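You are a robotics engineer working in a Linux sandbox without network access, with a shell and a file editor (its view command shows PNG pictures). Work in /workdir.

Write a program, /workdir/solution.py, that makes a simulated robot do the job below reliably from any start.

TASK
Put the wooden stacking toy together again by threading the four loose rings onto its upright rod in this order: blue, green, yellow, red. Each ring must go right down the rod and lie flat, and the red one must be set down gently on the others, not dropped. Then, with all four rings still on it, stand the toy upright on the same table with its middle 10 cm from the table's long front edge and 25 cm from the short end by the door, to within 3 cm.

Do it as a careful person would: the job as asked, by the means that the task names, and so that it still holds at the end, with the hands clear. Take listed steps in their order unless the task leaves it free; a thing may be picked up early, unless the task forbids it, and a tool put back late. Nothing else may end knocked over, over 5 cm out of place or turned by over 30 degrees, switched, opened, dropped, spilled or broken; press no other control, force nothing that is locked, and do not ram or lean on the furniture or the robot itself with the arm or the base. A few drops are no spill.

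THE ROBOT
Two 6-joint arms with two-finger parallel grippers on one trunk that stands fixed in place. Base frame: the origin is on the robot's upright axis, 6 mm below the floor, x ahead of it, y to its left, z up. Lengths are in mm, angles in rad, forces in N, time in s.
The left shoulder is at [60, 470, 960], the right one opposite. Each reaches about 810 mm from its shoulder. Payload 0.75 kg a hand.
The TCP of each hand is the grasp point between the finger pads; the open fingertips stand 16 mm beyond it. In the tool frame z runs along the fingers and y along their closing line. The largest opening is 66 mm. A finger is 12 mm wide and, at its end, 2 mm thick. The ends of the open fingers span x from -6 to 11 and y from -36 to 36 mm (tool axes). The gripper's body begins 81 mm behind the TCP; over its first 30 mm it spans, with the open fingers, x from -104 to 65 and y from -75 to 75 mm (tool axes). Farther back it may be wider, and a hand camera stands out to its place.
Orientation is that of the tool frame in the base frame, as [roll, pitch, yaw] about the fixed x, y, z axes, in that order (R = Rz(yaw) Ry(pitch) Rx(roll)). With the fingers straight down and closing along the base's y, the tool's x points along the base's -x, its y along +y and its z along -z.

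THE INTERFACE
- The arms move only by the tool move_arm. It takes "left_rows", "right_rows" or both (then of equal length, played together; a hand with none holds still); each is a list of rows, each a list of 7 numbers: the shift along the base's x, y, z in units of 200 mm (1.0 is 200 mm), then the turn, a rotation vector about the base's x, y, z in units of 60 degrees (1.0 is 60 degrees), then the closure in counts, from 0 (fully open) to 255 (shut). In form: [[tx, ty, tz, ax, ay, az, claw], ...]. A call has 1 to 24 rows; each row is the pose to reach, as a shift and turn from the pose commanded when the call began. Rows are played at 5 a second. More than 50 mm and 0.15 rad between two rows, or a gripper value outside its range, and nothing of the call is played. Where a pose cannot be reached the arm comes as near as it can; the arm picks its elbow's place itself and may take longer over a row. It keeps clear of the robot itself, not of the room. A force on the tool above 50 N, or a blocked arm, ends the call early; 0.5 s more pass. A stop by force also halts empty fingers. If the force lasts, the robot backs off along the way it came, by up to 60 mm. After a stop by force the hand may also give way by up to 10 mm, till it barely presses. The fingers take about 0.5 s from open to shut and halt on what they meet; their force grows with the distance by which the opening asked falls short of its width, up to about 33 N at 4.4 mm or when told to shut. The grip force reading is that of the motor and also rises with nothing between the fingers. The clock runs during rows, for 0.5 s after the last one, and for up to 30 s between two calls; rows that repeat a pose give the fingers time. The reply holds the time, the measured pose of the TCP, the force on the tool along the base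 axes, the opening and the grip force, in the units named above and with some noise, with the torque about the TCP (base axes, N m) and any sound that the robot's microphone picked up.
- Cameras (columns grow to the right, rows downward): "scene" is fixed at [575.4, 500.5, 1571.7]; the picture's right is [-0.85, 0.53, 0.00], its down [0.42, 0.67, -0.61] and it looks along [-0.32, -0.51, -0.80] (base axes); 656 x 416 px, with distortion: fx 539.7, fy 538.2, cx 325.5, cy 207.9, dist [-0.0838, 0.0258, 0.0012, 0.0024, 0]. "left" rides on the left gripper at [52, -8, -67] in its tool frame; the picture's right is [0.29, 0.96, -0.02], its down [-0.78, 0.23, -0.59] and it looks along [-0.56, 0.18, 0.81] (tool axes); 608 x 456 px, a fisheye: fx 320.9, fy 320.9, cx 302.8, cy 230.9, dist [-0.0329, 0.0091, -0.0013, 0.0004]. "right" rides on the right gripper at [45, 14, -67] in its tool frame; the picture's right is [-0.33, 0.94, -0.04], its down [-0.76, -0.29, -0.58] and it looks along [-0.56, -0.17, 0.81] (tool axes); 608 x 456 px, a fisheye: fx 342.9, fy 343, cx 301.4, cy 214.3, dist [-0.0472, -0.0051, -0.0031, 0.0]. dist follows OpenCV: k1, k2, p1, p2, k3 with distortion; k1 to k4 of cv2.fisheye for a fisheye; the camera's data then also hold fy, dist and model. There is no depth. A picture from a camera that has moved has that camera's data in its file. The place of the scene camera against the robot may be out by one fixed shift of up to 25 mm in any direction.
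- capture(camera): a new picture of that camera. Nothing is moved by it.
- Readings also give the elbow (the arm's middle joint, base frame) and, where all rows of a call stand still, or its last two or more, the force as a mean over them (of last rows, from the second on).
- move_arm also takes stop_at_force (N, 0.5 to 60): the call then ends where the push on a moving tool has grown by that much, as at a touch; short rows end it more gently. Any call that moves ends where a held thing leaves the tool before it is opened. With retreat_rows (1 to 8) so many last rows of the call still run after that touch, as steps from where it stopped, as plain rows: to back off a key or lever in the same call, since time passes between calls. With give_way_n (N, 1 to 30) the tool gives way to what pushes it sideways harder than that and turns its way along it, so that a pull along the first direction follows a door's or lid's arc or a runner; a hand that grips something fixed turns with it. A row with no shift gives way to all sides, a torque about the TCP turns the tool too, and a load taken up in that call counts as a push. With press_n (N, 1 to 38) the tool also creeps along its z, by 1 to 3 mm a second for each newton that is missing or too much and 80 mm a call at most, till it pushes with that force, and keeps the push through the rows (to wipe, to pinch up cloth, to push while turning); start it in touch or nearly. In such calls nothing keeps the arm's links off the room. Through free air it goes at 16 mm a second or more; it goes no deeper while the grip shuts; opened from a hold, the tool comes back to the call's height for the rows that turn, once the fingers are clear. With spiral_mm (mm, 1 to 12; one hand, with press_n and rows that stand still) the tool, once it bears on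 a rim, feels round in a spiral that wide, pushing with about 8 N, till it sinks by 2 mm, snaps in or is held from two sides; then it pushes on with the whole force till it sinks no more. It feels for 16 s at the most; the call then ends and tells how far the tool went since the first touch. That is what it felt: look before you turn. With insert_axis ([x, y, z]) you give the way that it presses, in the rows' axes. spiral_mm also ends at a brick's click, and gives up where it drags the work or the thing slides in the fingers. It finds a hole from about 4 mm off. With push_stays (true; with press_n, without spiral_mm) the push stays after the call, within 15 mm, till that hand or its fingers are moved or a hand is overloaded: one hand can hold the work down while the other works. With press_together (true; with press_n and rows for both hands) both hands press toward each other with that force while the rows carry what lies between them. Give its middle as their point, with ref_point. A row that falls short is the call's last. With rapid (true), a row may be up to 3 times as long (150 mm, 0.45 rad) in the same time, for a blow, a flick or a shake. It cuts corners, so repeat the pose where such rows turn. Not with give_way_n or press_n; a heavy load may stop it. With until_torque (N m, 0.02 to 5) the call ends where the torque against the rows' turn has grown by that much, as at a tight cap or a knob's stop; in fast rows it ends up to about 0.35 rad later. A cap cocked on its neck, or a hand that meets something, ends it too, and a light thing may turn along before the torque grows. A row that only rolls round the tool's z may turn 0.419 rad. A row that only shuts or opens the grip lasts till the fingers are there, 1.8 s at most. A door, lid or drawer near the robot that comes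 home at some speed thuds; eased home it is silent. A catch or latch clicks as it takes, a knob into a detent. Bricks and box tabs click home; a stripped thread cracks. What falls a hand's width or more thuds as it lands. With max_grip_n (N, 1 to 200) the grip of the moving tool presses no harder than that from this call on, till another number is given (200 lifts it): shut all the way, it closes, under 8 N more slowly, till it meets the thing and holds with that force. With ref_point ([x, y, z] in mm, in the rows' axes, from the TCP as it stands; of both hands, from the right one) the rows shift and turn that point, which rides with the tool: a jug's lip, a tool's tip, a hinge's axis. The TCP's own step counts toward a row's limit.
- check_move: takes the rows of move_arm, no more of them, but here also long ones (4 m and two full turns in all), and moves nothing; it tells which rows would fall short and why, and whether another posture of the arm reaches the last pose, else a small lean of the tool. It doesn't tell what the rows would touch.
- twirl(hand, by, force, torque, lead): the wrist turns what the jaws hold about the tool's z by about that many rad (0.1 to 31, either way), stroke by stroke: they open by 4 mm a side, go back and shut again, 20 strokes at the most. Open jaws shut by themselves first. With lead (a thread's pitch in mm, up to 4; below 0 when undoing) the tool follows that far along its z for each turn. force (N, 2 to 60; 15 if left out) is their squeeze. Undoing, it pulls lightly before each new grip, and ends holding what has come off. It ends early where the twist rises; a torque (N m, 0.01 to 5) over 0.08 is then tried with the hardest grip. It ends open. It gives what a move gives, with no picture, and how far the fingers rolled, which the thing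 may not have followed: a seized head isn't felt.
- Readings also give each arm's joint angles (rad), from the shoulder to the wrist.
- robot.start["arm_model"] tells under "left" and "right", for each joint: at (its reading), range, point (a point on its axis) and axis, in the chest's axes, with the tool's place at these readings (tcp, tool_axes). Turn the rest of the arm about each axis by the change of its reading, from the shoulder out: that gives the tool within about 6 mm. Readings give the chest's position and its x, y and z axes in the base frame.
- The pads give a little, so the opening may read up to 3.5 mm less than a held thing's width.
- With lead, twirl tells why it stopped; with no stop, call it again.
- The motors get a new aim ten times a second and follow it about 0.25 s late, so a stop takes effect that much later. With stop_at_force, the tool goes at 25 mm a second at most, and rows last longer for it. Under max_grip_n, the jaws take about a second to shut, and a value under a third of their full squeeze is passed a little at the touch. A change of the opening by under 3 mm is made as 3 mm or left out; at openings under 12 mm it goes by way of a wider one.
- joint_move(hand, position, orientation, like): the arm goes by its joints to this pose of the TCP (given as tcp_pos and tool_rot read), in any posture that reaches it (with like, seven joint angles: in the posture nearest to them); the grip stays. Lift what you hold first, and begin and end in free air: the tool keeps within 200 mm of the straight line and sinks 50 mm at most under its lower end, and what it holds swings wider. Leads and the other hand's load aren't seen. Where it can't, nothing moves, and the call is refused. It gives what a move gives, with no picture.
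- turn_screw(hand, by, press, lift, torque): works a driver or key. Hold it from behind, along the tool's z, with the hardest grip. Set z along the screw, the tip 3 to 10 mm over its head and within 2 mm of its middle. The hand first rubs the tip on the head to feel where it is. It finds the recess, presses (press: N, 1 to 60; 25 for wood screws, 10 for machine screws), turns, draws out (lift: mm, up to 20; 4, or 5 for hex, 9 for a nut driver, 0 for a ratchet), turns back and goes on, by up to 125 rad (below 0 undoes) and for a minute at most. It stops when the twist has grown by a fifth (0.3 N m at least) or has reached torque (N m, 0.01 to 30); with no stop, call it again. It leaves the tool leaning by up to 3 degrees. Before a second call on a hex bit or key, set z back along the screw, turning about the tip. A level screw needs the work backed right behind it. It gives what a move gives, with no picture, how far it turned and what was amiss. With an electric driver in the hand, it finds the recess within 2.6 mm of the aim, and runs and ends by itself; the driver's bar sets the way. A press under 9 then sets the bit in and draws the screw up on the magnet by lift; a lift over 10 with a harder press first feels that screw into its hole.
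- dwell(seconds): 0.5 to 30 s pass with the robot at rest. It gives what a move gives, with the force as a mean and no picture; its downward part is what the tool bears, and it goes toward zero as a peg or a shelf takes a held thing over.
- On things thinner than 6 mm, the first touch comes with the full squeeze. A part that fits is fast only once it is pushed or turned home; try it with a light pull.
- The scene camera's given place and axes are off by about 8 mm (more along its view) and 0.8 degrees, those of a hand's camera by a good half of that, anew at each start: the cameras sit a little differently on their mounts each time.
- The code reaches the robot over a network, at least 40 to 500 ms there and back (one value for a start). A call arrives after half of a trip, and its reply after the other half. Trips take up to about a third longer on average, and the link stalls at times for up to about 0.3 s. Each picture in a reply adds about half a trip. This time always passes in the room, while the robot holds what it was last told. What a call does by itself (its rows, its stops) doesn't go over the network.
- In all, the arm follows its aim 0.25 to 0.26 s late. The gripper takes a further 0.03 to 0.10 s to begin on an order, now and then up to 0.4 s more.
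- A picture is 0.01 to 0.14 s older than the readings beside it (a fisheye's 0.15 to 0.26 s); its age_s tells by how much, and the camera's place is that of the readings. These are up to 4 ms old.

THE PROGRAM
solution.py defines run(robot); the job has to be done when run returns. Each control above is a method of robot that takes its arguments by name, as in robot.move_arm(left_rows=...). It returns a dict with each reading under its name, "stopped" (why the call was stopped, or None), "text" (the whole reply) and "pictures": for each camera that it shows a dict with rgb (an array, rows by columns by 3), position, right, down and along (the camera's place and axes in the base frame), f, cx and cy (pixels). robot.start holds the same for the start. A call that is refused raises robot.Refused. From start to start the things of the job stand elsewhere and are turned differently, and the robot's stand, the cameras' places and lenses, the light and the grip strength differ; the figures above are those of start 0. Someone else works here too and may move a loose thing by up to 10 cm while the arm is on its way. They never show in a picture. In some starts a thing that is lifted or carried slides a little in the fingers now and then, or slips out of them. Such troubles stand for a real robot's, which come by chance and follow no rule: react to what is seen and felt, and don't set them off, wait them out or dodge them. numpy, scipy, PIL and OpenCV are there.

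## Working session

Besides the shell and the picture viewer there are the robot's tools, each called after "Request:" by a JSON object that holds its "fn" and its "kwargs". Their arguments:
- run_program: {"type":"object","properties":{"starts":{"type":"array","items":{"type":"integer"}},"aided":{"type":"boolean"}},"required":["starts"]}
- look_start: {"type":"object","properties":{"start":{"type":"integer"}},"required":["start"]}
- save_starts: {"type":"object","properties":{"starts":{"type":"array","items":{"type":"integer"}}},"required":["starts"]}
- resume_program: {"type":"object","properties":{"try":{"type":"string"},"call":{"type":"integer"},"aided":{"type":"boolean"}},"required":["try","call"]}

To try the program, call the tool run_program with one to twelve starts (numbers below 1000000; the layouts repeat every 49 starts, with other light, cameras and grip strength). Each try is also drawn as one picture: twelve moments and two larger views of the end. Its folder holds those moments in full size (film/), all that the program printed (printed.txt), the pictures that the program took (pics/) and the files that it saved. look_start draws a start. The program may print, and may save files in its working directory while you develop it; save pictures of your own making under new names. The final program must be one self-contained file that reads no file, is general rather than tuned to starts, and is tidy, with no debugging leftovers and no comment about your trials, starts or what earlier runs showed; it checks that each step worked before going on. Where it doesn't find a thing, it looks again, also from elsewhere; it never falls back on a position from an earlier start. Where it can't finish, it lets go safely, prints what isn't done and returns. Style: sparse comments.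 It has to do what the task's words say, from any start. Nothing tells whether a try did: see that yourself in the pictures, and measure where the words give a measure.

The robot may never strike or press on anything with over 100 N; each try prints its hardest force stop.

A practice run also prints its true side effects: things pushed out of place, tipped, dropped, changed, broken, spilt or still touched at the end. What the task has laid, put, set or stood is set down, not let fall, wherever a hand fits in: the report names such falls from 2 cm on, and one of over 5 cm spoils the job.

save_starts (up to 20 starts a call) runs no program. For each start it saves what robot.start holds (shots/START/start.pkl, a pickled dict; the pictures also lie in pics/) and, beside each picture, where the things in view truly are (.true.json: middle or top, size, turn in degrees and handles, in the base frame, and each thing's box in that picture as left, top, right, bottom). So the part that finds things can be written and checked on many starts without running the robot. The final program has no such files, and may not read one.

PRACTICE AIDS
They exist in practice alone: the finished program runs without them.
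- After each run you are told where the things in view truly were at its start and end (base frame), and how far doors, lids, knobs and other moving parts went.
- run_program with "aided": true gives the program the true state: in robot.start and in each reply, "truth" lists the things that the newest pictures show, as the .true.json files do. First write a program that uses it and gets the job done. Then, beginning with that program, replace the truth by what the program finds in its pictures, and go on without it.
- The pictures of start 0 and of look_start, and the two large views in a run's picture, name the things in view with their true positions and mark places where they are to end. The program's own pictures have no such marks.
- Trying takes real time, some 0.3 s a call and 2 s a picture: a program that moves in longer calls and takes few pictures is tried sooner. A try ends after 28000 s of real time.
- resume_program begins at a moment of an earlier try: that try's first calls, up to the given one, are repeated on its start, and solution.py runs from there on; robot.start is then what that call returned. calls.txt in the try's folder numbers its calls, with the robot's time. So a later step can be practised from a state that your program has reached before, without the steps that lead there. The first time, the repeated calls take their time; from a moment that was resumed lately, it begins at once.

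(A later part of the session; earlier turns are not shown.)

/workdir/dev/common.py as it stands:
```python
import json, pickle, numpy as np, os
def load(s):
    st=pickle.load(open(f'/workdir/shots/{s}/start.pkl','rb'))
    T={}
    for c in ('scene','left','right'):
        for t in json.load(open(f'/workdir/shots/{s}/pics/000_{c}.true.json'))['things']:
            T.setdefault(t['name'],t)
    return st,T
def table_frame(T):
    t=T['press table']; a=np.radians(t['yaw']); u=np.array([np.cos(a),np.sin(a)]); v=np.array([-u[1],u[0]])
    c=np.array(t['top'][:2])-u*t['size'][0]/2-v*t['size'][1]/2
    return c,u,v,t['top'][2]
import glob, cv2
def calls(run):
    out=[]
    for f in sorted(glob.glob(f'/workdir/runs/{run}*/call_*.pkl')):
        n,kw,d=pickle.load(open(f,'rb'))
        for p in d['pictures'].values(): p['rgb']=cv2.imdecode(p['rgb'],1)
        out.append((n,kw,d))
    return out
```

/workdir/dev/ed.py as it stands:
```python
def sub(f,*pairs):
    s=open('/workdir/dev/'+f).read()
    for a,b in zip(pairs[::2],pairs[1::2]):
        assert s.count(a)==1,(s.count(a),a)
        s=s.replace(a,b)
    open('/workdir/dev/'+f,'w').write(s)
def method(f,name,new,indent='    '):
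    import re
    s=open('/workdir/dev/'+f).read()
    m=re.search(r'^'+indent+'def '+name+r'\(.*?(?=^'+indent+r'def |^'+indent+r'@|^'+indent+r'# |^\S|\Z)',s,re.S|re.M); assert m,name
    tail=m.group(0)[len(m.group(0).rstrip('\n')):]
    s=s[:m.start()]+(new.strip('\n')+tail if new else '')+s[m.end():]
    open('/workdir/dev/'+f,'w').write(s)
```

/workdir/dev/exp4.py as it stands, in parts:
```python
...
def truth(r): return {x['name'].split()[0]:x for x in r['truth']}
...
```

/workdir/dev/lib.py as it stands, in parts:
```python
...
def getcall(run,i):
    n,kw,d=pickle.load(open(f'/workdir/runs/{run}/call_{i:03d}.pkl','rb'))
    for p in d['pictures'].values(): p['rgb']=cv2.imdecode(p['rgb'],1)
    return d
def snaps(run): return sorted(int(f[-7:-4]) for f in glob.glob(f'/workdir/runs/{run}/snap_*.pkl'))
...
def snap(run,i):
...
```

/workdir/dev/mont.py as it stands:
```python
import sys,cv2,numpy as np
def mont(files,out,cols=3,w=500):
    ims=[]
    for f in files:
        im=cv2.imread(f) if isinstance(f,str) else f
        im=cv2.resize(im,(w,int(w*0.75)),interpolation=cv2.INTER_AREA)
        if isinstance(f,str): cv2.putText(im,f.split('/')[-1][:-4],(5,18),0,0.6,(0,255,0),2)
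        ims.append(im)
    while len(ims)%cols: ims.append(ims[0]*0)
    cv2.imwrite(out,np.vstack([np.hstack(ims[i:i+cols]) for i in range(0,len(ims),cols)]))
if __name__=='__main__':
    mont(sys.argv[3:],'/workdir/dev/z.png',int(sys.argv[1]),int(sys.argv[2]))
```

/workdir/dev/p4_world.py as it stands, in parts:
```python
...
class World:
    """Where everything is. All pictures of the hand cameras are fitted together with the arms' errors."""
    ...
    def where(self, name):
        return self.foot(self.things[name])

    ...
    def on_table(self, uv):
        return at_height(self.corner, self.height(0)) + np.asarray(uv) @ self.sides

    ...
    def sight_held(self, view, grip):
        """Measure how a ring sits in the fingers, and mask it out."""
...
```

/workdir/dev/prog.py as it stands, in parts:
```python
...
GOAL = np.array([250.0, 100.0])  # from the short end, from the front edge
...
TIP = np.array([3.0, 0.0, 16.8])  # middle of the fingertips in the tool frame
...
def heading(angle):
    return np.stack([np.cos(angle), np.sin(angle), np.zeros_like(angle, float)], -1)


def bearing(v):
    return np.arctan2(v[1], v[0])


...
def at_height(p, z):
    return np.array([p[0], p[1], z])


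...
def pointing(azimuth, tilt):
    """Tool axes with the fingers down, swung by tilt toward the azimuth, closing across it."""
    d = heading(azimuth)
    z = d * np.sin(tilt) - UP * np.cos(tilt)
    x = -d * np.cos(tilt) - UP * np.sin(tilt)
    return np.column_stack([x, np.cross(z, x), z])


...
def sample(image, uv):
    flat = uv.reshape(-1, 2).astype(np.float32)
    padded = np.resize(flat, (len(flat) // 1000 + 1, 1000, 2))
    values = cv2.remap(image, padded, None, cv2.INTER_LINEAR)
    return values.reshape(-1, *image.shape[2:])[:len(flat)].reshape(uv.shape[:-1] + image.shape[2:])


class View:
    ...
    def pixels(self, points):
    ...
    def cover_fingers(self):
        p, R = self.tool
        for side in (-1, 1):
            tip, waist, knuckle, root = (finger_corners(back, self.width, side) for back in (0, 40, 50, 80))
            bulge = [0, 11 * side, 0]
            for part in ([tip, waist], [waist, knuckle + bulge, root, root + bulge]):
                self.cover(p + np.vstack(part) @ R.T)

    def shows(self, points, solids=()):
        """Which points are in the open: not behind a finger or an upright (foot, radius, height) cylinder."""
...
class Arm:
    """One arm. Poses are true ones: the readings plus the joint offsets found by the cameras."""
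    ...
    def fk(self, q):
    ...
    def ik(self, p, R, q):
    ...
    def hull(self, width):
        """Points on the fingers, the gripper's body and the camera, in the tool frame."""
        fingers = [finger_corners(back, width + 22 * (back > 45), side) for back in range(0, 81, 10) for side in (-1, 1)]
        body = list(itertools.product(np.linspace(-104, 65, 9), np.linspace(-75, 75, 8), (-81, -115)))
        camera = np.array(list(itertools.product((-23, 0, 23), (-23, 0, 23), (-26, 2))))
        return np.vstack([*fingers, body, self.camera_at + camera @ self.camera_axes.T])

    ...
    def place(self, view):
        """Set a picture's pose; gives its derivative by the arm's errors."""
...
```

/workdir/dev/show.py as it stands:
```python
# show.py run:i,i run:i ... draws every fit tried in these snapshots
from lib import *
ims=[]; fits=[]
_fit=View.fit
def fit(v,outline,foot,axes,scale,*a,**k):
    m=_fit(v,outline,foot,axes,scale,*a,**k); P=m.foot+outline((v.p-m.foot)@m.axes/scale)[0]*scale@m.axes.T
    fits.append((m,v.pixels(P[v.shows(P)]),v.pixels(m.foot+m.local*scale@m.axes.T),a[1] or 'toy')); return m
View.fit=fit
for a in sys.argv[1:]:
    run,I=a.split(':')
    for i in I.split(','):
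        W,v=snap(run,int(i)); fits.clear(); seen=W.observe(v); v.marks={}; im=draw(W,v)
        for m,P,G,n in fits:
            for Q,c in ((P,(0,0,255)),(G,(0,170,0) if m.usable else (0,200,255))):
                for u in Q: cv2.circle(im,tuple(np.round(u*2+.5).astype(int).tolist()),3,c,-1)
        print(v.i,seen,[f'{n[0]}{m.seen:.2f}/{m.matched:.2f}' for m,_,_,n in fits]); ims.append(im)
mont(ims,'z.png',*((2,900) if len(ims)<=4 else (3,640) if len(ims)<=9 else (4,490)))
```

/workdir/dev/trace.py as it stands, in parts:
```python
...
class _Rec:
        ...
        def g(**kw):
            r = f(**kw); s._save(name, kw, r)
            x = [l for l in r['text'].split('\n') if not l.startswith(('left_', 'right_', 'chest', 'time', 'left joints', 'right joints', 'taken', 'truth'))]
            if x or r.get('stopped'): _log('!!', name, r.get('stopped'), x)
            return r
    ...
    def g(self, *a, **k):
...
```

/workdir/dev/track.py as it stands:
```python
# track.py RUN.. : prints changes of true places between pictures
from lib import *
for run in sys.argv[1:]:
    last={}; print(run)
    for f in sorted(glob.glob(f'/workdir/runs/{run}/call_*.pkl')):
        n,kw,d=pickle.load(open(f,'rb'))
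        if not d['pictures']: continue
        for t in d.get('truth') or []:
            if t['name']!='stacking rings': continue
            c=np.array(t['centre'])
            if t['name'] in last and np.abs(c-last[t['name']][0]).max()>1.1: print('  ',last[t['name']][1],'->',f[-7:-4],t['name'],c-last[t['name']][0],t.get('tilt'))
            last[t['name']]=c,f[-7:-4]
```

View /workdir/dev/z.png

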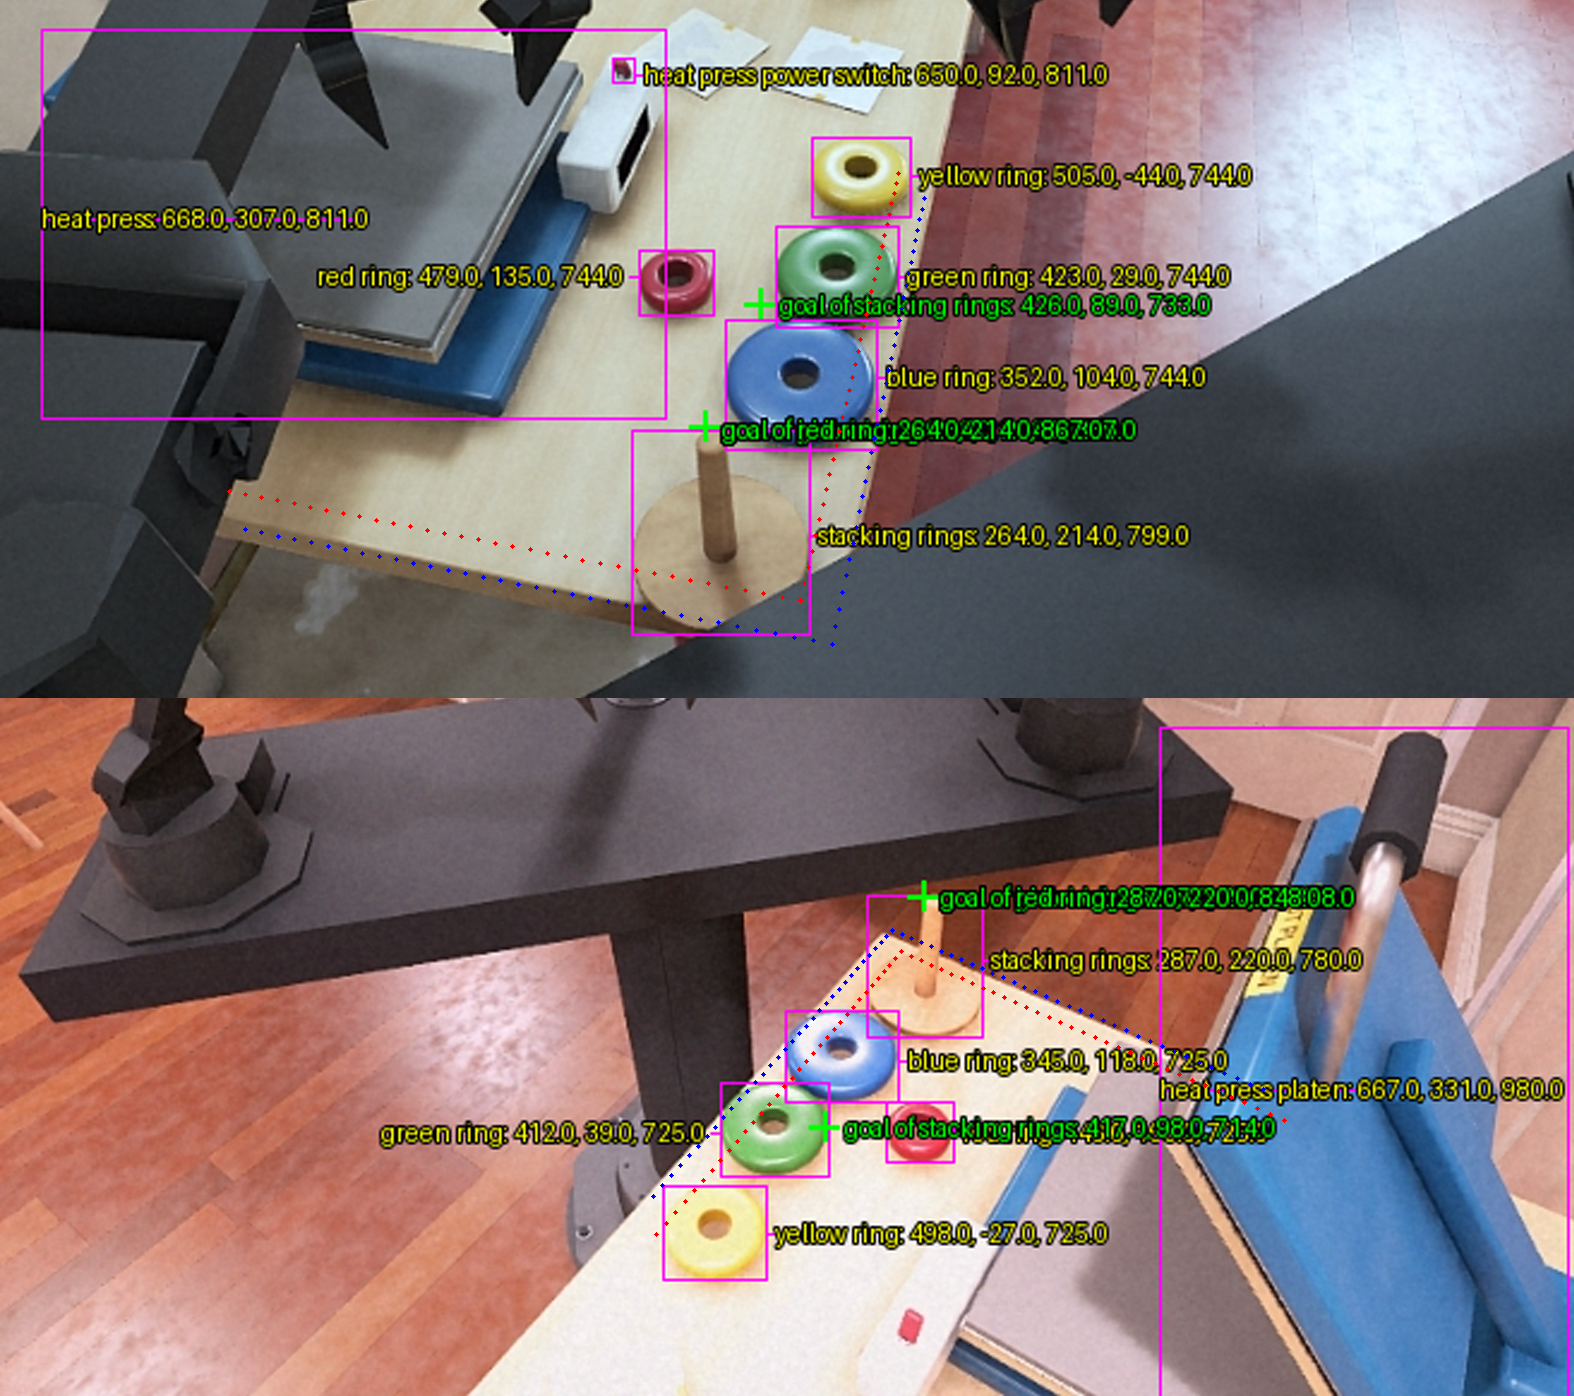

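```bash
cd /workdir/dev && cat > jl.py <<'E'
from lib import *
run,side,a,b=sys.argv[1],sys.argv[2],int(sys.argv[3]),int(sys.argv[4])
print(np.array(getcall(run,0)['arm_model'][side]['range']).T)
for i in range(a,b+1):
    d=getcall(run,i)
    if side+'_tcp_pos' in d: print(i,*[np.array(d[f'{side}_{k}']) for k in ('tcp_pos','force','wrist_torque','elbow')],np.round(d[f'{side}_joint angles'],3).tolist(),d[f'{side}_gripper_width'])
E
python3 jl.py 011_start8 right 83 100; python3 jl.py 011_start5 left 55 63; sed -n 121,140p ../runs/011_start8/log.txt | cut -c1-150; tail -1 ../runs/011_start8/log.txt; python3 show.py 011_start8:87,110 011_start5:60
```

```text
[[-3.05 -1.82  0.    0.03 -3.05 -1.83 -3.05]
 [ 3.05  1.22  0.    3.11  3.05  2.2   3.05]]
83 [482.4 -11.3 782. ] [3.3 3.5 4.8] [-0.29  0.2   0.01] [ 252.1 -261.9 1074.9] [0.826, 0.988, 0.0, 0.93, 0.005, 0.927, 0.08] 66.0
84 [482.2 -11.6 780.8] [-4.6 -3.3  4.2] [ 0.04 -0.16  0.11] [ 252.1 -261.9 1074.9] [0.826, 0.99, 0.0, 0.93, 0.007, 0.927, 0.084] 40.0
85 [481.1 -13.8 768.5] [-13.7 -13.6   4.9] [-0.27  0.16  0.04] [ 253.9 -259.9 1069. ] [0.824, 1.011, 0.0, 0.93, 0.007, 0.92, 0.084] 40.0
86 [482.7 -12.  772.9] [13.  12.6 -8.5] [ 0.04  0.   -0.05] [ 254.  -261.2 1071.1] [0.822, 1.004, 0.0, 0.934, 0.01, 0.911, 0.08] 40.0
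88 [486.4  -9.6 761.7] [-6.7 -6.5  4.3] [-0.23  0.3  -0.03] [ 256.1 -260.  1063.9] [0.82, 1.03, 0.0, 0.923, 0.012, 0.878, 0.073] 40.0
89 [488.6  -9.4 749.2] [-17.9 -19.7  12.4] [-0.13 -0.04 -0.08] [ 257.9 -258.  1056.1] [0.82, 1.056, 0.0, 0.915, 0.007, 0.853, 0.086] 40.0
90 [488.7  -7.1 748.2] [ 9.1 12.2 10.8] [-0.51 -0.03 -0.22] [ 258. -257. 1054.] [0.822, 1.063, 0.0, 0.906, 0.005, 0.852, 0.087] 51.8
91 [490.6  -6.4 795.6] [ 3.6  5.4 -8.5] [ 0.2  -0.2  -0.06] [ 252.9 -262.9 1077. ] [0.82, 0.983, 0.0, 0.901, 0.007, 0.929, 0.089] 52.0
92 [490.   -7.4 884.9] [-0.4  0.4 -8.8] [ 0.19 -0.24  0.04] [ 243.  -274.1 1107. ] [0.82, 0.874, 0.0, 0.806, 0.005, 1.127, 0.087] 66.0
93 [482.2 -12.2 883.3] [22.2 24.1 -2.2] [ 0.17 -0.27  0.  ] [ 241.9 -273.9 1109. ] [0.824, 0.867, 0.0, 0.819, 0.009, 1.166, 0.075] 66.0
94 [481.6 -10.5 780. ] [3.7 4.4 4.8] [-0.33  0.13  0.06] [ 253. -261. 1074.] [0.826, 0.993, 0.0, 0.927, 0.01, 0.929, 0.084] 66.0
95 [481.9 -11.1 778.8] [5.3 4.1 5.2] [-0.19  0.33 -0.01] [ 253. -261. 1074.] [0.826, 0.993, 0.0, 0.93, 0.009, 0.923, 0.086] 40.0
96 [482.7 -12.5 769.5] [-1.3 -0.5  5.2] [-0.27  0.17  0.04] [ 253.9 -260.9 1070. ] [0.822, 1.007, 0.0, 0.935, 0.009, 0.906, 0.08] 40.0
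98 [487.1  -9.6 760. ] [-13.9 -14.5   5.5] [-0.2   0.29  0.02] [ 257.1 -258.1 1058.9] [0.82, 1.045, 0.0, 0.894, 0.01, 0.902, 0.073] 40.0
99 [491.1  -5.6 748.8] [-5.8 -5.2 10.3] [-0.32  0.22 -0.06] [ 259.  -256.1 1049.8] [0.82, 1.077, 0.0, 0.874, 0.009, 0.871, 0.08] 40.0
100 [489.2  -7.8 740.6] [-14.4 -13.7   4.7] [ 0.23 -0.27 -0.03] [ 260.1 -255.2 1046.1] [0.82, 1.089, 0.0, 0.874, 0.01, 0.873, 0.079] 52.0
[[-3.05 -1.82  0.    0.03 -3.05 -1.83 -3.05]
 [ 3.05  1.22  0.    3.11  3.05  2.2   3.05]]
55 [446.4  32.  787.9] [ 2.3 -4.2  6. ] [0.34 0.21 0.01] [ 236.   267.  1105.9] [0.859, 0.876, 0.0, 1.117, -0.038, 0.937, 0.066] 66.1
56 [446.7  32.2 787.3] [ 2.2 -3.7  6.3] [0.16 0.29 0.04] [ 236.   267.  1105.9] [0.859, 0.876, 0.0, 1.119, -0.04, 0.937, 0.065] 45.8
57 [444.4  30.5 779.8] [ 4.2 -3.1  6. ] [0.25 0.28 0.04] [ 235.9  264.  1102.1] [0.864, 0.89, 0.0, 1.119, -0.042, 0.922, 0.075] 45.8
58 [443.   28.8 779.5] [ 11.9 -13.4  -8. ] [ 0.16  0.   -0.02] [ 234.9  264.  1102. ] [0.867, 0.89, 0.0, 1.119, -0.042, 0.922, 0.079] 45.8
59 [442.5  28.9 780. ] [ 13.6 -15.9  -7.7] [ 0.12 -0.03 -0.01] [ 234.9  263.9 1103.1] [0.867, 0.888, 0.0, 1.124, -0.042, 0.918, 0.077] 45.8
61 [441.   32.7 764.6] [-13.8  14.2   4.2] [0.21 0.32 0.07] [ 237.   262.  1097.1] [0.864, 0.909, 0.0, 1.133, -0.04, 0.902, 0.072] 45.8
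62 [450.3  24.4 759.6] [-8.4  9.4 10.3] [0.48 0.08 0.04] [ 240.   259.8 1090.3] [0.862, 0.937, 0.0, 1.105, -0.045, 0.857, 0.072] 46.2
63 [450.1  24.1 759.8] [-3.6  3.9 -0.4] [-0.22 -0.08  0.01] [ 240.   259.1 1090. ] [0.864, 0.937, 0.0, 1.105, -0.047, 0.857, 0.073] 57.7
[112   181]    EXC Trouble('the fingers did not get down around the yellow ring')
[112   181] let_go
[112   181]  release right 52.0
[113   182]   open_to 52.0 -> 51.8
[114   184]   go r [489.5  -0.1 792.7] err [1.4 1.8 3.4] [ 0.3 -0.4  0.1] w 52.0
[114   184] stack yellow
[114   184]  bring_nearer yellow left
[114   184]   take right Grip(yellow tilt 18 side -1 w 27.3)
[118   191]    open_to 40.3 -> 40.0
[119   192]    go r [487.9  -6.3 769.6] err [-0.7 -1.9 -1.9] [-0.1  0.1 -0. ] w 40.0
[120   193]    go r [487.9  -6.3 769.6] err [-0.3 -1.5 -2. ] [-0.1  0.1 -0.1] w 40.0
[121   194]    go r [487.9  -6.3 769.6] err [-0.2 -0.4 -1.6] [-0.  -0.1  0.2] w 40.0
[122   194]    see r y0.92/0.88[ 1.5 -4.4] r0.31/0.72[ 3.6 -4.9] [712.1  99.7  -0.4]
[123   197]    go r [487.9  -5.7 757.5] err [0.3 0.7 0.3] [-0.2  0.1  0.2] w 40.0
[124   199]    go r [487.9  -5.7 737.5] err [-0.6 -0.4 -0.5] [-0.4  0.   0.2] w 40.0
[125   200]    open_to 0 -> 28.0
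[126   202]    go r [487.9  -5.7 779.5] err [ 0.  -0.2  0.6] [-0.1 -0.4  0.1] w 28.0
[126   202]   set_down right [439.4  20.3 712.2]
[130   208]    held yellow 0.61/0.97 shift [-0.7  2.1 -0.2] turn [-0.4 -0.2  0.1] tip 6.4 w 27.8 err [ 2.5 -3.8 -1.7] tilt 1 0.4 to rod [ 143.  -201. 
[130   208]    see r  [712.1  99.7  -0.4]
[213   349] END {'toy': array([422.5,  83.8, 712.9]), 'blue': array([291.7, 219.3, 725.3]), 'green': array([295.7, 222.2, 746.2]), 'yellow': array([298.7, 225. , 767.1]), 'red': array([424.4,  86. , 788. ])} [array([-1.2,  0.2, -0. ,  4.1, -1.4, -1.2,  0.2,  0.1,  0. ]), array([ 0.5, -0.6,  1.4, -1.6, -1.8, -1.1, -0.1, -0.1, -0. ])] cpu 18
8:87 {'yellow'} ['y0.92/0.84', 'y0.92/0.84', 'r0.31/0.72', 'r0.31/0.77']
8:110 {'yellow'} ['y0.91/0.80', 'y0.91/0.80', 'r0.34/0.75', 'r0.34/0.75']
5:60 {'green', 'yellow', 'red'} ['g0.89/0.89', 'g0.89/0.89', 'y1.00/0.89', 'y1.00/0.89', 'r0.95/0.72', 'r0.95/0.75']
```

View /workdir/dev/z.png

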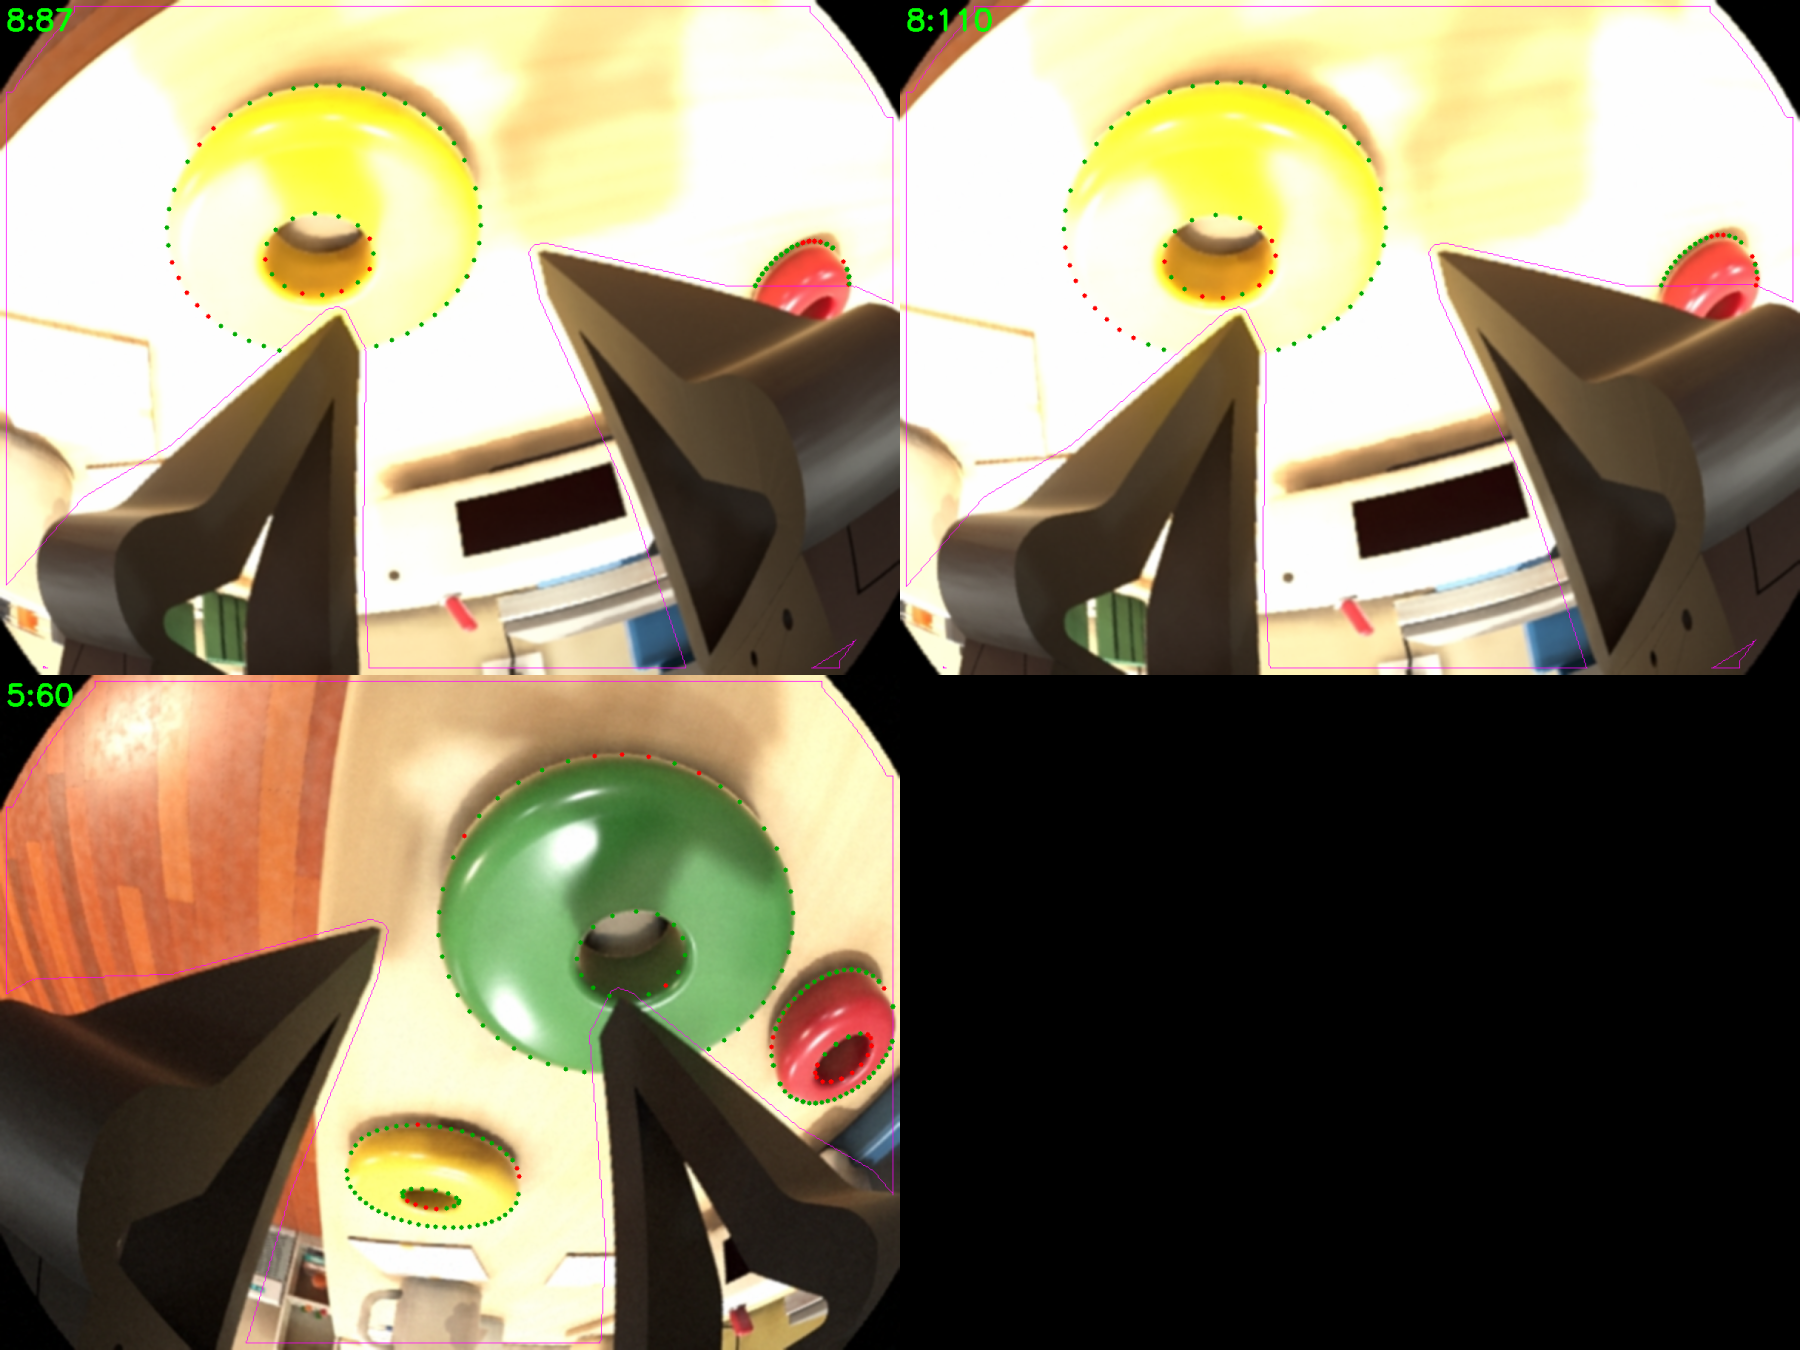

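```bash
ls -la /workdir/dev/z.png /workdir/solution.py
```

```text
-rw-r--r-- 1 agent agent 1690960 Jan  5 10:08 /workdir/dev/z.png
-rw-r--r-- 1 agent agent   61846 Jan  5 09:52 /workdir/solution.py
```

```bash
cd /workdir/dev && cat > a10.py <<'E'
from lib import *
import lib
class Rb: start=load(4)[0]
A=Arm(Rb,'right'); print(A.shoulder,A.hand_length,np.linalg.norm(A.points[2]-A.points[1]),np.linalg.norm(A.points[4]-A.points[2]))
for z in (714,741,775):
  for margin in (0.12,0.04,0.0):
    o=[]
    for tilt in (12,20,27,35,40,45,50,55):
        R=pointing(0.7,np.radians(tilt))
        for r in range(820,400,-4):
            p=at_height(A.shoulder+heading(0.7)*r,z+12)-R@TIP
            q=A.ik(p,R,A.zero)
            if np.linalg.norm(A.fk(q)[0]-p)<0.5 and q[1]<A.limits[1,1]-margin: break
        o.append(f'{tilt}:{r}({np.linalg.norm(A.fk(q)[2][4]-A.shoulder):.0f})')
    print(z,margin,*o)
D=[]
for s in range(49):
    T=load(s)[1]
    D.append([min(np.hypot(T[n]['centre'][0]-60,T[n]['centre'][1]-y) for y in (470,-470)) if n in T else np.nan for n in ('stacking rings','blue ring','green ring','yellow ring','red ring')])
print(np.nanpercentile(D,[0,25,50,75,90,100],axis=0).round())
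W=World([A,A])
for tilt in (35,40,45,50,55):
    R=pointing(0.,np.radians(tilt)); H=(A.hull(40)-TIP)@R.T; print(tilt,H[-18:][H[-18:,2].argmin()],H[72:-18][H[72:-18,2].argmin()])
E
python3 a10.py
```

```text
[  60. -470.  960.] 199.72052974093577 305.81697140610095 299.9708485836582
714 0.12 12:616(574) 20:640(570) 27:660(566) 35:680(561) 40:688(555) 45:696(551) 50:700(544) 55:700(535)
714 0.04 12:628(586) 20:656(586) 27:676(582) 35:696(577) 40:708(575) 45:716(571) 50:720(564) 55:724(559)
714 0.0 12:636(594) 20:660(590) 27:684(590) 35:704(585) 40:716(583) 45:724(578) 50:728(572) 55:732(567)
741 0.12 12:624(582) 20:652(581) 27:672(577) 35:692(571) 40:704(569) 45:712(563) 50:716(556) 55:720(550)
741 0.04 12:636(594) 20:664(593) 27:684(589) 35:708(587) 40:720(584) 45:728(579) 50:736(576) 55:740(570)
741 0.0 12:640(598) 20:668(597) 27:688(593) 35:712(591) 40:724(588) 45:736(587) 50:744(584) 55:748(578)
775 0.12 12:632(591) 20:660(590) 27:680(585) 35:704(582) 40:716(579) 45:728(577) 50:732(569) 55:740(566)
775 0.04 12:640(599) 20:668(598) 27:692(597) 35:716(594) 40:728(591) 45:740(589) 50:748(585) 55:756(582)
775 0.0 12:644(603) 20:672(602) 27:696(601) 35:720(598) 40:732(595) 45:744(593) 50:752(589) 55:760(586)
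[[277. 400. 348. 365. 457.]
 [329. 450. 556. 622. 503.]
 [359. 479. 580. 648. 539.]
 [402. 522. 609. 658. 591.]
 [449. 557. 626. 689. 634.]
 [527. 616. 640. 702. 682.]]
35 [-95.09  -4.43  14.64] [-106.88  -75.     44.55]
40 [-96.    -4.43   6.3 ] [-110.36  -75.     35.07]
45 [-96.18  -4.43  -2.09] [-113.    -75.     25.31]
50 [-95.63  -4.43 -10.47] [-114.77  -75.     15.37]
55 [-122.12   -0.76  -18.79] [-115.67  -75.      5.31]
```

```bash
cd /workdir/dev && cat > e3.py <<'E'
from ed import *
method('p4_world.py','find_corner','''
    def find_corner(self):
        """Fit the table's front edge and the short end beside the toy to the pictures; tells whether both stand out.

        From beyond an edge the table's side shows as well, so pictures from above the table count most.
        """
        toy = self.where("toy")
        yaws, gaps = np.radians(np.arange(-125.0, -10.0)), np.arange(10.0, 280.0, 2.5)
        along, inward = heading(yaws)[:, None, None], heading(yaws + np.pi / 2)[:, None, None]
        scores = []
        for way, across, length in ((along, inward, 380), (inward, along, 200)):
            points = toy - across * gaps[:, None, None] + way * np.linspace(0, length, 20)[:, None]
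            total, count = 0, 10
            for view in self.views:
                weight = view.shows(points) * np.where(((view.p - points) * across).sum(-1) > -15, 1, 0.2)
                inner, outer = (sample(view.rgb, view.pixels(points + 2.5 * s * across)) for s in (1, -1))
                step = np.linalg.norm(inner - outer, axis=-1)
                total += (weight * step / (step + 25)).sum(-1)
                count += weight.sum(-1)
            scores.append(total / count)
        best = (scores[0].max(1) + scores[1].max(1)).argmax()
        self.sides = heading(yaws[best] + np.array([0, np.pi / 2]))
        self.corner = toy - gaps[[scores[1][best].argmax(), scores[0][best].argmax()]] @ self.sides
        self.dbg = scores, best
        return min(score[best].max() for score in scores) > 0.35
''')
E
python3 e3.py; cat > t10.py <<'E'
from lib import *
def allviews(run,upto=None):
    S=snaps(run)[:upto]; V=[]
    for i in S:
        W,v=snap(run,i); v.cover_fingers(); g=v.arm.grip
        if g and g.name!='toy': W.sight_held(v,g)
        V.append(v)
    for v in V: v.arm.place(v)
    W.views=V; return W
for s in sys.argv[2:]:
    run=f'{sys.argv[1]}_start{s}'; T=load(int(s)%49)[1]; c,u,w,z=table_frame(T); k=T['press table']['size'][0]/1545; o=[]
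    for upto in (8,-3):
        W=allviews(run,upto); tr=[v.truth['toy'] for v in W.views if 'toy' in v.truth][-1]; gauge=W.where('toy')[:2]-tr['centre'][:2]
        t=time.time(); ok=W.find_corner(); sc,b=W.dbg; g=W.on_table(GOAL)[:2]-gauge-c
        o.append(f"{np.array([g@u+25*k-250,g@w+25*k-100]).round()} {np.degrees(bearing(W.sides[0])-bearing(u)):.0f} "+' '.join(f'{x[b].max():.2f}/{np.delete(x, np.s_[max(x[b].argmax() - 4, 0):x[b].argmax() + 5], 1)[b].max():.2f}' for x in sc)+f' {time.time()-t:.1f}s')
    print(s,*o,sep=' | ',flush=True)
E
(python3 t10.py 011 1 2 5 6 7 8 > o1.txt 2>&1 & python3 t10.py 011 9 10 11 12 13 > o2.txt 2>&1; wait); cat o1.txt o2.txt
```

```text
1 | [ 6. -2.] -1 0.73/0.35 0.56/0.24 0.8s | [4. 2.] 0 0.80/0.28 0.63/0.26 3.4s
2 | [  8. -10.] -1 0.75/0.35 0.72/0.19 0.6s | [ 8. -8.] 0 0.81/0.32 0.83/0.25 2.6s
5 | [ 5. -2.] -1 0.79/0.40 0.75/0.23 0.8s | [4. 1.] 0 0.84/0.32 0.80/0.26 4.4s
6 | [13. 53.] 0 0.74/0.38 0.69/0.19 0.7s | [ 8. -7.] 0 0.77/0.26 0.70/0.22 2.9s
7 | [ 5. -2.] -1 0.78/0.34 0.74/0.22 0.6s | [ 3. -3.] -1 0.84/0.31 0.73/0.26 4.8s
8 | [ 5. -9.] -1 0.77/0.35 0.76/0.22 0.7s | [ 6. -9.] 0 0.80/0.32 0.78/0.27 4.0s
9 | [ 7. -3.] 0 0.60/0.31 0.58/0.19 0.9s | [ 7. -4.] 0 0.68/0.33 0.61/0.22 3.4s
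10 | [ 7. -5.] 0 0.78/0.35 0.69/0.19 0.8s | [ 6. -4.] 0 0.84/0.33 0.75/0.26 3.9s
11 | [ 4. -3.] 0 0.75/0.35 0.72/0.19 0.6s | [ 4. -2.] 0 0.82/0.31 0.81/0.21 2.6s
12 | [6. 4.] 1 0.68/0.40 0.55/0.27 0.6s | [ 5. -2.] -1 0.72/0.30 0.73/0.25 3.9s
13 | [ 6. -6.] -1 0.74/0.36 0.63/0.27 0.6s | [ 4. -3.] -1 0.77/0.32 0.68/0.26 3.7s
```

```bash
cd /workdir/dev && cat > held.py <<'E'
import sys,glob,re,numpy as np
for d in sorted(glob.glob(f'/workdir/runs/{sys.argv[1]}_start*')):
    for l in open(d+'/log.txt'):
        m=re.search(r'held (\w+) (\S+) shift \[(.*?)\] turn \[(.*?)\]',l)
        if m:
            sh,tu=(np.array(m.group(k).split(),float) for k in (3,4))
            if m.group(2)=='None' or np.abs(sh).max()>4.2 or np.abs(tu).max()>4: print(d.split('/')[-1],' '.join(l.split())[:170])
        if 'toy_shows False' in l or 'EXC' in l or ('!!' in l and 'thud' not in l): print(d.split('/')[-1],' '.join(l.split())[:170])
E
python3 held.py 011 | grep -v EXC; grep -h toy_shows ../runs/011_*/log.txt | awk '{print $(NF-1),$NF}' | tr '\n' ';'; python3 track.py $(cd ../runs; ls -d 011_*) | tr -d '\n' | sed 's/011_/\n/g; s/stacking rings//g; s/  */ /g'
```

```text
011_start1 [ 57 100] held green 0.66/0.90 shift [ 1.6 -2.1 4.8] turn [-0.1 0.8 0. ] tip 12.3 w 34.0 err [-4.3 -5.1 1.3] tilt 0 1.0 to rod [61. 49. 17.5]
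011_start1 [ 60 104] held green 0.66/0.90 shift [ 1.5 -2.1 4.9] turn [-0.4 0.5 0.1] tip 12.5 w 34.0 err [-5.2 -4.3 1.7] tilt 1 0.5 to rod [ 1. -1. 8.5]
011_start1 [ 63 108] held green 0.66/0.93 shift [ 1.5 -2.1 5. ] turn [-0.1 0.4 0. ] tip 12.5 w 34.0 err [-5.6 -4.5 1.2] tilt 1 0.5 to rod [ 2. -1. -10.5]
011_start11 [ 87 148] held yellow 0.66/0.93 shift [ 1. -1.9 5.9] turn [ 0.5 0.8 -0.2] tip 12.5 w 27.1 err [5.4 0.6 1.7] tilt 1 1.1 to rod [50. 59. 16.5]
011_start11 [ 90 153] held yellow 0.66/0.95 shift [ 0.9 -1.8 6. ] turn [ 0.2 0.8 -0.1] tip 12.7 w 27.1 err [4.5 0.6 1.3] tilt 1 0.3 to rod [ 0. -1. 8.5]
011_start11 [ 93 157] held yellow 0.66/0.98 shift [ 0.9 -1.8 6. ] turn [ 0.1 0.7 -0.1] tip 12.8 w 27.1 err [5.1 0.2 1. ] tilt 0 0.2 to rod [ 0. 1. -10.5]
011_start2 [111 188] held red 0.89/0.63 shift [3.3 0.5 5.1] turn [-1. 6.8 0.2] tip 8.9 w 54.9 err [ 5.4 -1. -2.9] tilt 2 7.7 to rod [-1. -1. 7.5]
011_start2 [114 192] held red 0.89/0.60 shift [ 2.8 -0.1 5.3] turn [ 1.4 5.6 -0.3] tip 9.0 w 54.9 err [ 5.6 -2.4 -3. ] tilt 7 2.8 to rod [ 0. 1. -10.5]
011_start2 [116 196] held red 0.88/0.55 shift [0.5 1.2 4.1] turn [-1.7 -4.8 0.4] tip 7.9 w 54.9 err [ 5.7 -1.8 -1.4] tilt 6 10.9 to rod [ -1. 2. -48.5]
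011_start4 [ 98 166] held yellow 0.64/0.98 shift [-4.7 1.1 6.5] turn [ -1.1 -16.3 0.7] tip 10.4 w 28.6 err [-1.4 0.1 -2.2] tilt 17 16.7 to rod [ 148. -142. -97.5]
011_start4 [ 99 169] !! move_arm None ['right hand out of reach, approached as far as the arm can: row 5 (row 5: joint 2 at its end (1 is at the shoulder); short by 6.0 mm and 0.035
011_start4 [104 180] held yellow 0.66/0.95 shift [-4.7 0.9 6.6] turn [ -0.9 -16.1 0.6] tip 10.6 w 28.6 err [-1.2 -0.5 -1.4] tilt 17 16.3 to rod [ 240. -279. -101.5]
011_start6 [ 99 167] held yellow 0.64/1.00 shift [-1.3 -1.9 1. ] turn [ 0.7 -4.1 -0.4] tip 7.0 w 29.8 err [-8.7 -5.5 -1.8] tilt 1 0.8 to rod [ 1. -1. -7.5]
49 0.84;50 0.83;12 0.90;12 0.93;21 0.92;21 0.91;33 0.92;33 0.92;38 0.73;36 0.78;7 0.79;7 0.67;13 0.94;15 0.93;26 0.91;26 0.93;25 0.79;24 0.78;68 0.88;63 0.90;33 0.87;31 0.88;44 0.89;43 0.89;20 0.83;18 0.81;31 0.96;30 0.96;10 0.80;10 0.82;11 0.97;13 0.96;24 0.96;24 0.96;30 0.64;28 0.71;11 0.97;10 0.93;16 0.95;17 0.95;29 0.93;
start1 038 -> 042 [4. 4. 0.] 0 063 -> 067 [0. 3. 0.] 0 124 -> 128 [4. 3. 0.] 0 165 -> 178 [ 157. -130. 0.] 0
start10 130 -> 134 [3. 2. 0.] 0 171 -> 184 [ 136. -137. 0.] 0
start11 042 -> 046 [4. 4. 0.] 0 068 -> 072 [4. 4. 0.] 0 133 -> 148 [ 143. -126. 0.] 0
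start12 040 -> 044 [4. 1. 0.] 0 067 -> 071 [4. 5. 0.] 0 132 -> 136 [4. 1. 0.] 0 172 -> 184 [ 172. -128. 0.] 0
start13 039 -> 043 [3. 3. 0.] 0 135 -> 139 [4. 5. 0.] 0 175 -> 188 [ 123. -159. 0.] 0
start2 038 -> 042 [3. 4. 0.] 0 065 -> 069 [3. 3. 0.] 0 129 -> 141 [ 145. -125. 0.] 0
start4 068 -> 072 [3. 4. 0.] 0
start5 037 -> 041 [4. 4. 0.] 0 083 -> 087 [5. 4. 0.] 0 146 -> 150 [3. 3. 0.] 0 187 -> 200 [ 136. -142. 0.] 0
start6 020 -> 025 [44. 44. 0.] 0 048 -> 052 [1. 3. 0.] 0 072 -> 076 [3. 6. 0.] 0 138 -> 150 [ 94. -175. 0.] 0
start7 043 -> 047 [3. 2. 0.] 0 073 -> 077 [4. 3. 0.] 0 138 -> 142 [2. 2. 0.] 0 180 -> 193 [ 146. -137. 0.] 0
start8 040 -> 044 [2. 5. 0.] 0 064 -> 068 [3. 3. 0.] 0 160 -> 164 [3. 2. 0.] 0 199 -> 210 [ 123. -141. 0.] 0
start9 047 -> 051 [ 5. -3. 0.] 0 072 -> 076 [ 3. -2. 0.] 0 101 -> 105 [ 3. -2. 0.] 0 143 -> 157 [ 17. -200. 0.] 0
```

```bash
cd /workdir/dev && sed -n '/stack red/,/move_toy/p' ../runs/011_start2/log.txt | cut -c1-180; python3 show.py 011_start2:108,111,114,116
```

```text
[ 95   162] stack red
[ 95   162]  take left Grip(red tilt 12 side 0 w 55.3)
[ 98   168]   open_to 66.0 -> 66.1
[ 99   170]   go l [452.  169.7 779.9] err [-0.4  0.2 -0.7] [0.2 0.1 0.2] w 66.1
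[100   170]   see l r1.00/0.64[ 3.4 -2.8] [726.5 100.6  -1.3]
[101   172]   go l [451.9 169.8 768.1] err [-0.  -0.3 -0.1] [ 0.  -0.2 -0. ] w 66.1
[102   174]   go l [451.9 169.8 748.1] err [-1.  -1.2 -0.9] [-0.2  0.3 -0.1] w 66.1
[103   176]   go l [451.9 169.8 748.1] err [1.8 0.2 1.9] [-0.1 -0.1  0.3] w 66.1
[104   177]   open_to 0 -> 54.9
[105   179]   go l [451.9 169.8 790.1] err [1.4 1.  2.2] [-0.4 -0.2  0.3] w 54.9
[105   179]  thread left
[105   179]   aim_at_rod left
[108   184]    held red 0.88/0.73 shift [2.1 0.7 2. ] turn [-2.4 -0.6  0.5] tip 5.9 w 54.9 err [ 4.2 -1.7 -0.1] tilt 0 2.2 to rod [59.  54.  20.5]
[108   184]    see l y0.78/0.73[ 5.  -1.4] t1.00/0.75[ 5.1 -0.9] [726.5 100.6  -1.3]
[110   188]    go l [270.  241.5 889.8] err [-1.3 -0.8  0.5] [-0.1  0.1 -0.2] w 54.9
[111   188]    held red 0.89/0.63 shift [3.3 0.5 5.1] turn [-1.   6.8  0.2] tip 8.9 w 54.9 err [ 5.4 -1.  -2.9] tilt 2 7.7 to rod [-1.  -1.   7.5]
[111   188]    see l y0.70/0.84[ 5.  -1.4] t0.33/0.67[ 5.  -0.9] [726.5 100.6  -1.3]
[112   190]    go l [267.7 243.4 887.3] err [ 0.6  0.2 -0.5] [-0.   0.1 -0.1] w 54.9
[113   192]   go l [267.7 243.4 872.3] err [ 0.4 -0.   0.1] [-0.  -0.  -0.2] w 54.9
[114   192]   held red 0.89/0.60 shift [ 2.8 -0.1  5.3] turn [ 1.4  5.6 -0.3] tip 9.0 w 54.9 err [ 5.6 -2.4 -3. ] tilt 7 2.8 to rod [  0.    1.  -10.5]
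[114   192]   see l y0.70/0.76[ 5.  -1.4] [726.5 100.6  -1.3]
[115   196]   go l [267.3 243.  834.9] err [-1.   0.6 -1. ] [-0. -0. -0.] w 54.9
[116   196]   held red 0.88/0.55 shift [0.5 1.2 4.1] turn [-1.7 -4.8  0.4] tip 7.9 w 54.9 err [ 5.7 -1.8 -1.4] tilt 6 10.9 to rod [ -1.    2.  -48.5]
[116   196]   see l y0.44/0.93[ 5.  -1.4] t0.56/0.95[ 5. -1.] [726.6 100.6  -1.3]
[117   200]   go l [267.7 243.4 824.5] err [-0.1 -0.6  1.8] [-0.1 -0.2 -0.1] w 54.9
[117   200]   release left 66.0
[118   202]    open_to 66.0 -> 65.8
[119   204]    go l [267.8 243.  871.2] err [-0.2  1.5 -1.2] [0.1 0.2 0.2] w 65.8
[119   204]   confirm left red
[122   207]    see l r*0.81/0.94[ 4.8 -1.4] t*1.00/0.81[ 4.8 -0.7] [726.6 100.6  -1.3]
[124   210]    see l r0.83/0.92[ 5.1 -1.3] t1.00/0.69[ 5.2 -1. ] [726.7 100.6  -1.3]
[124   210] move_toy
2:108 {'yellow', 'toy', 'red'} ['r0.88/0.73', 'r0.88/0.64', 'y0.78/0.73', 'y0.78/0.73', 't1.00/0.75']
2:111 {'yellow', 'red'} ['r0.88/0.59', 'r0.89/0.63', 'y0.70/0.84', 'y0.70/0.84', 't0.33/0.67']
2:114 {'yellow', 'red'} ['r0.89/0.60', 'r0.89/0.56', 'y0.70/0.76', 'y0.70/0.76']
2:116 {'toy', 'red'} ['r0.89/0.47', 'r0.88/0.55', 'y0.44/0.93', 'y0.44/0.93', 't0.56/0.95']
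```

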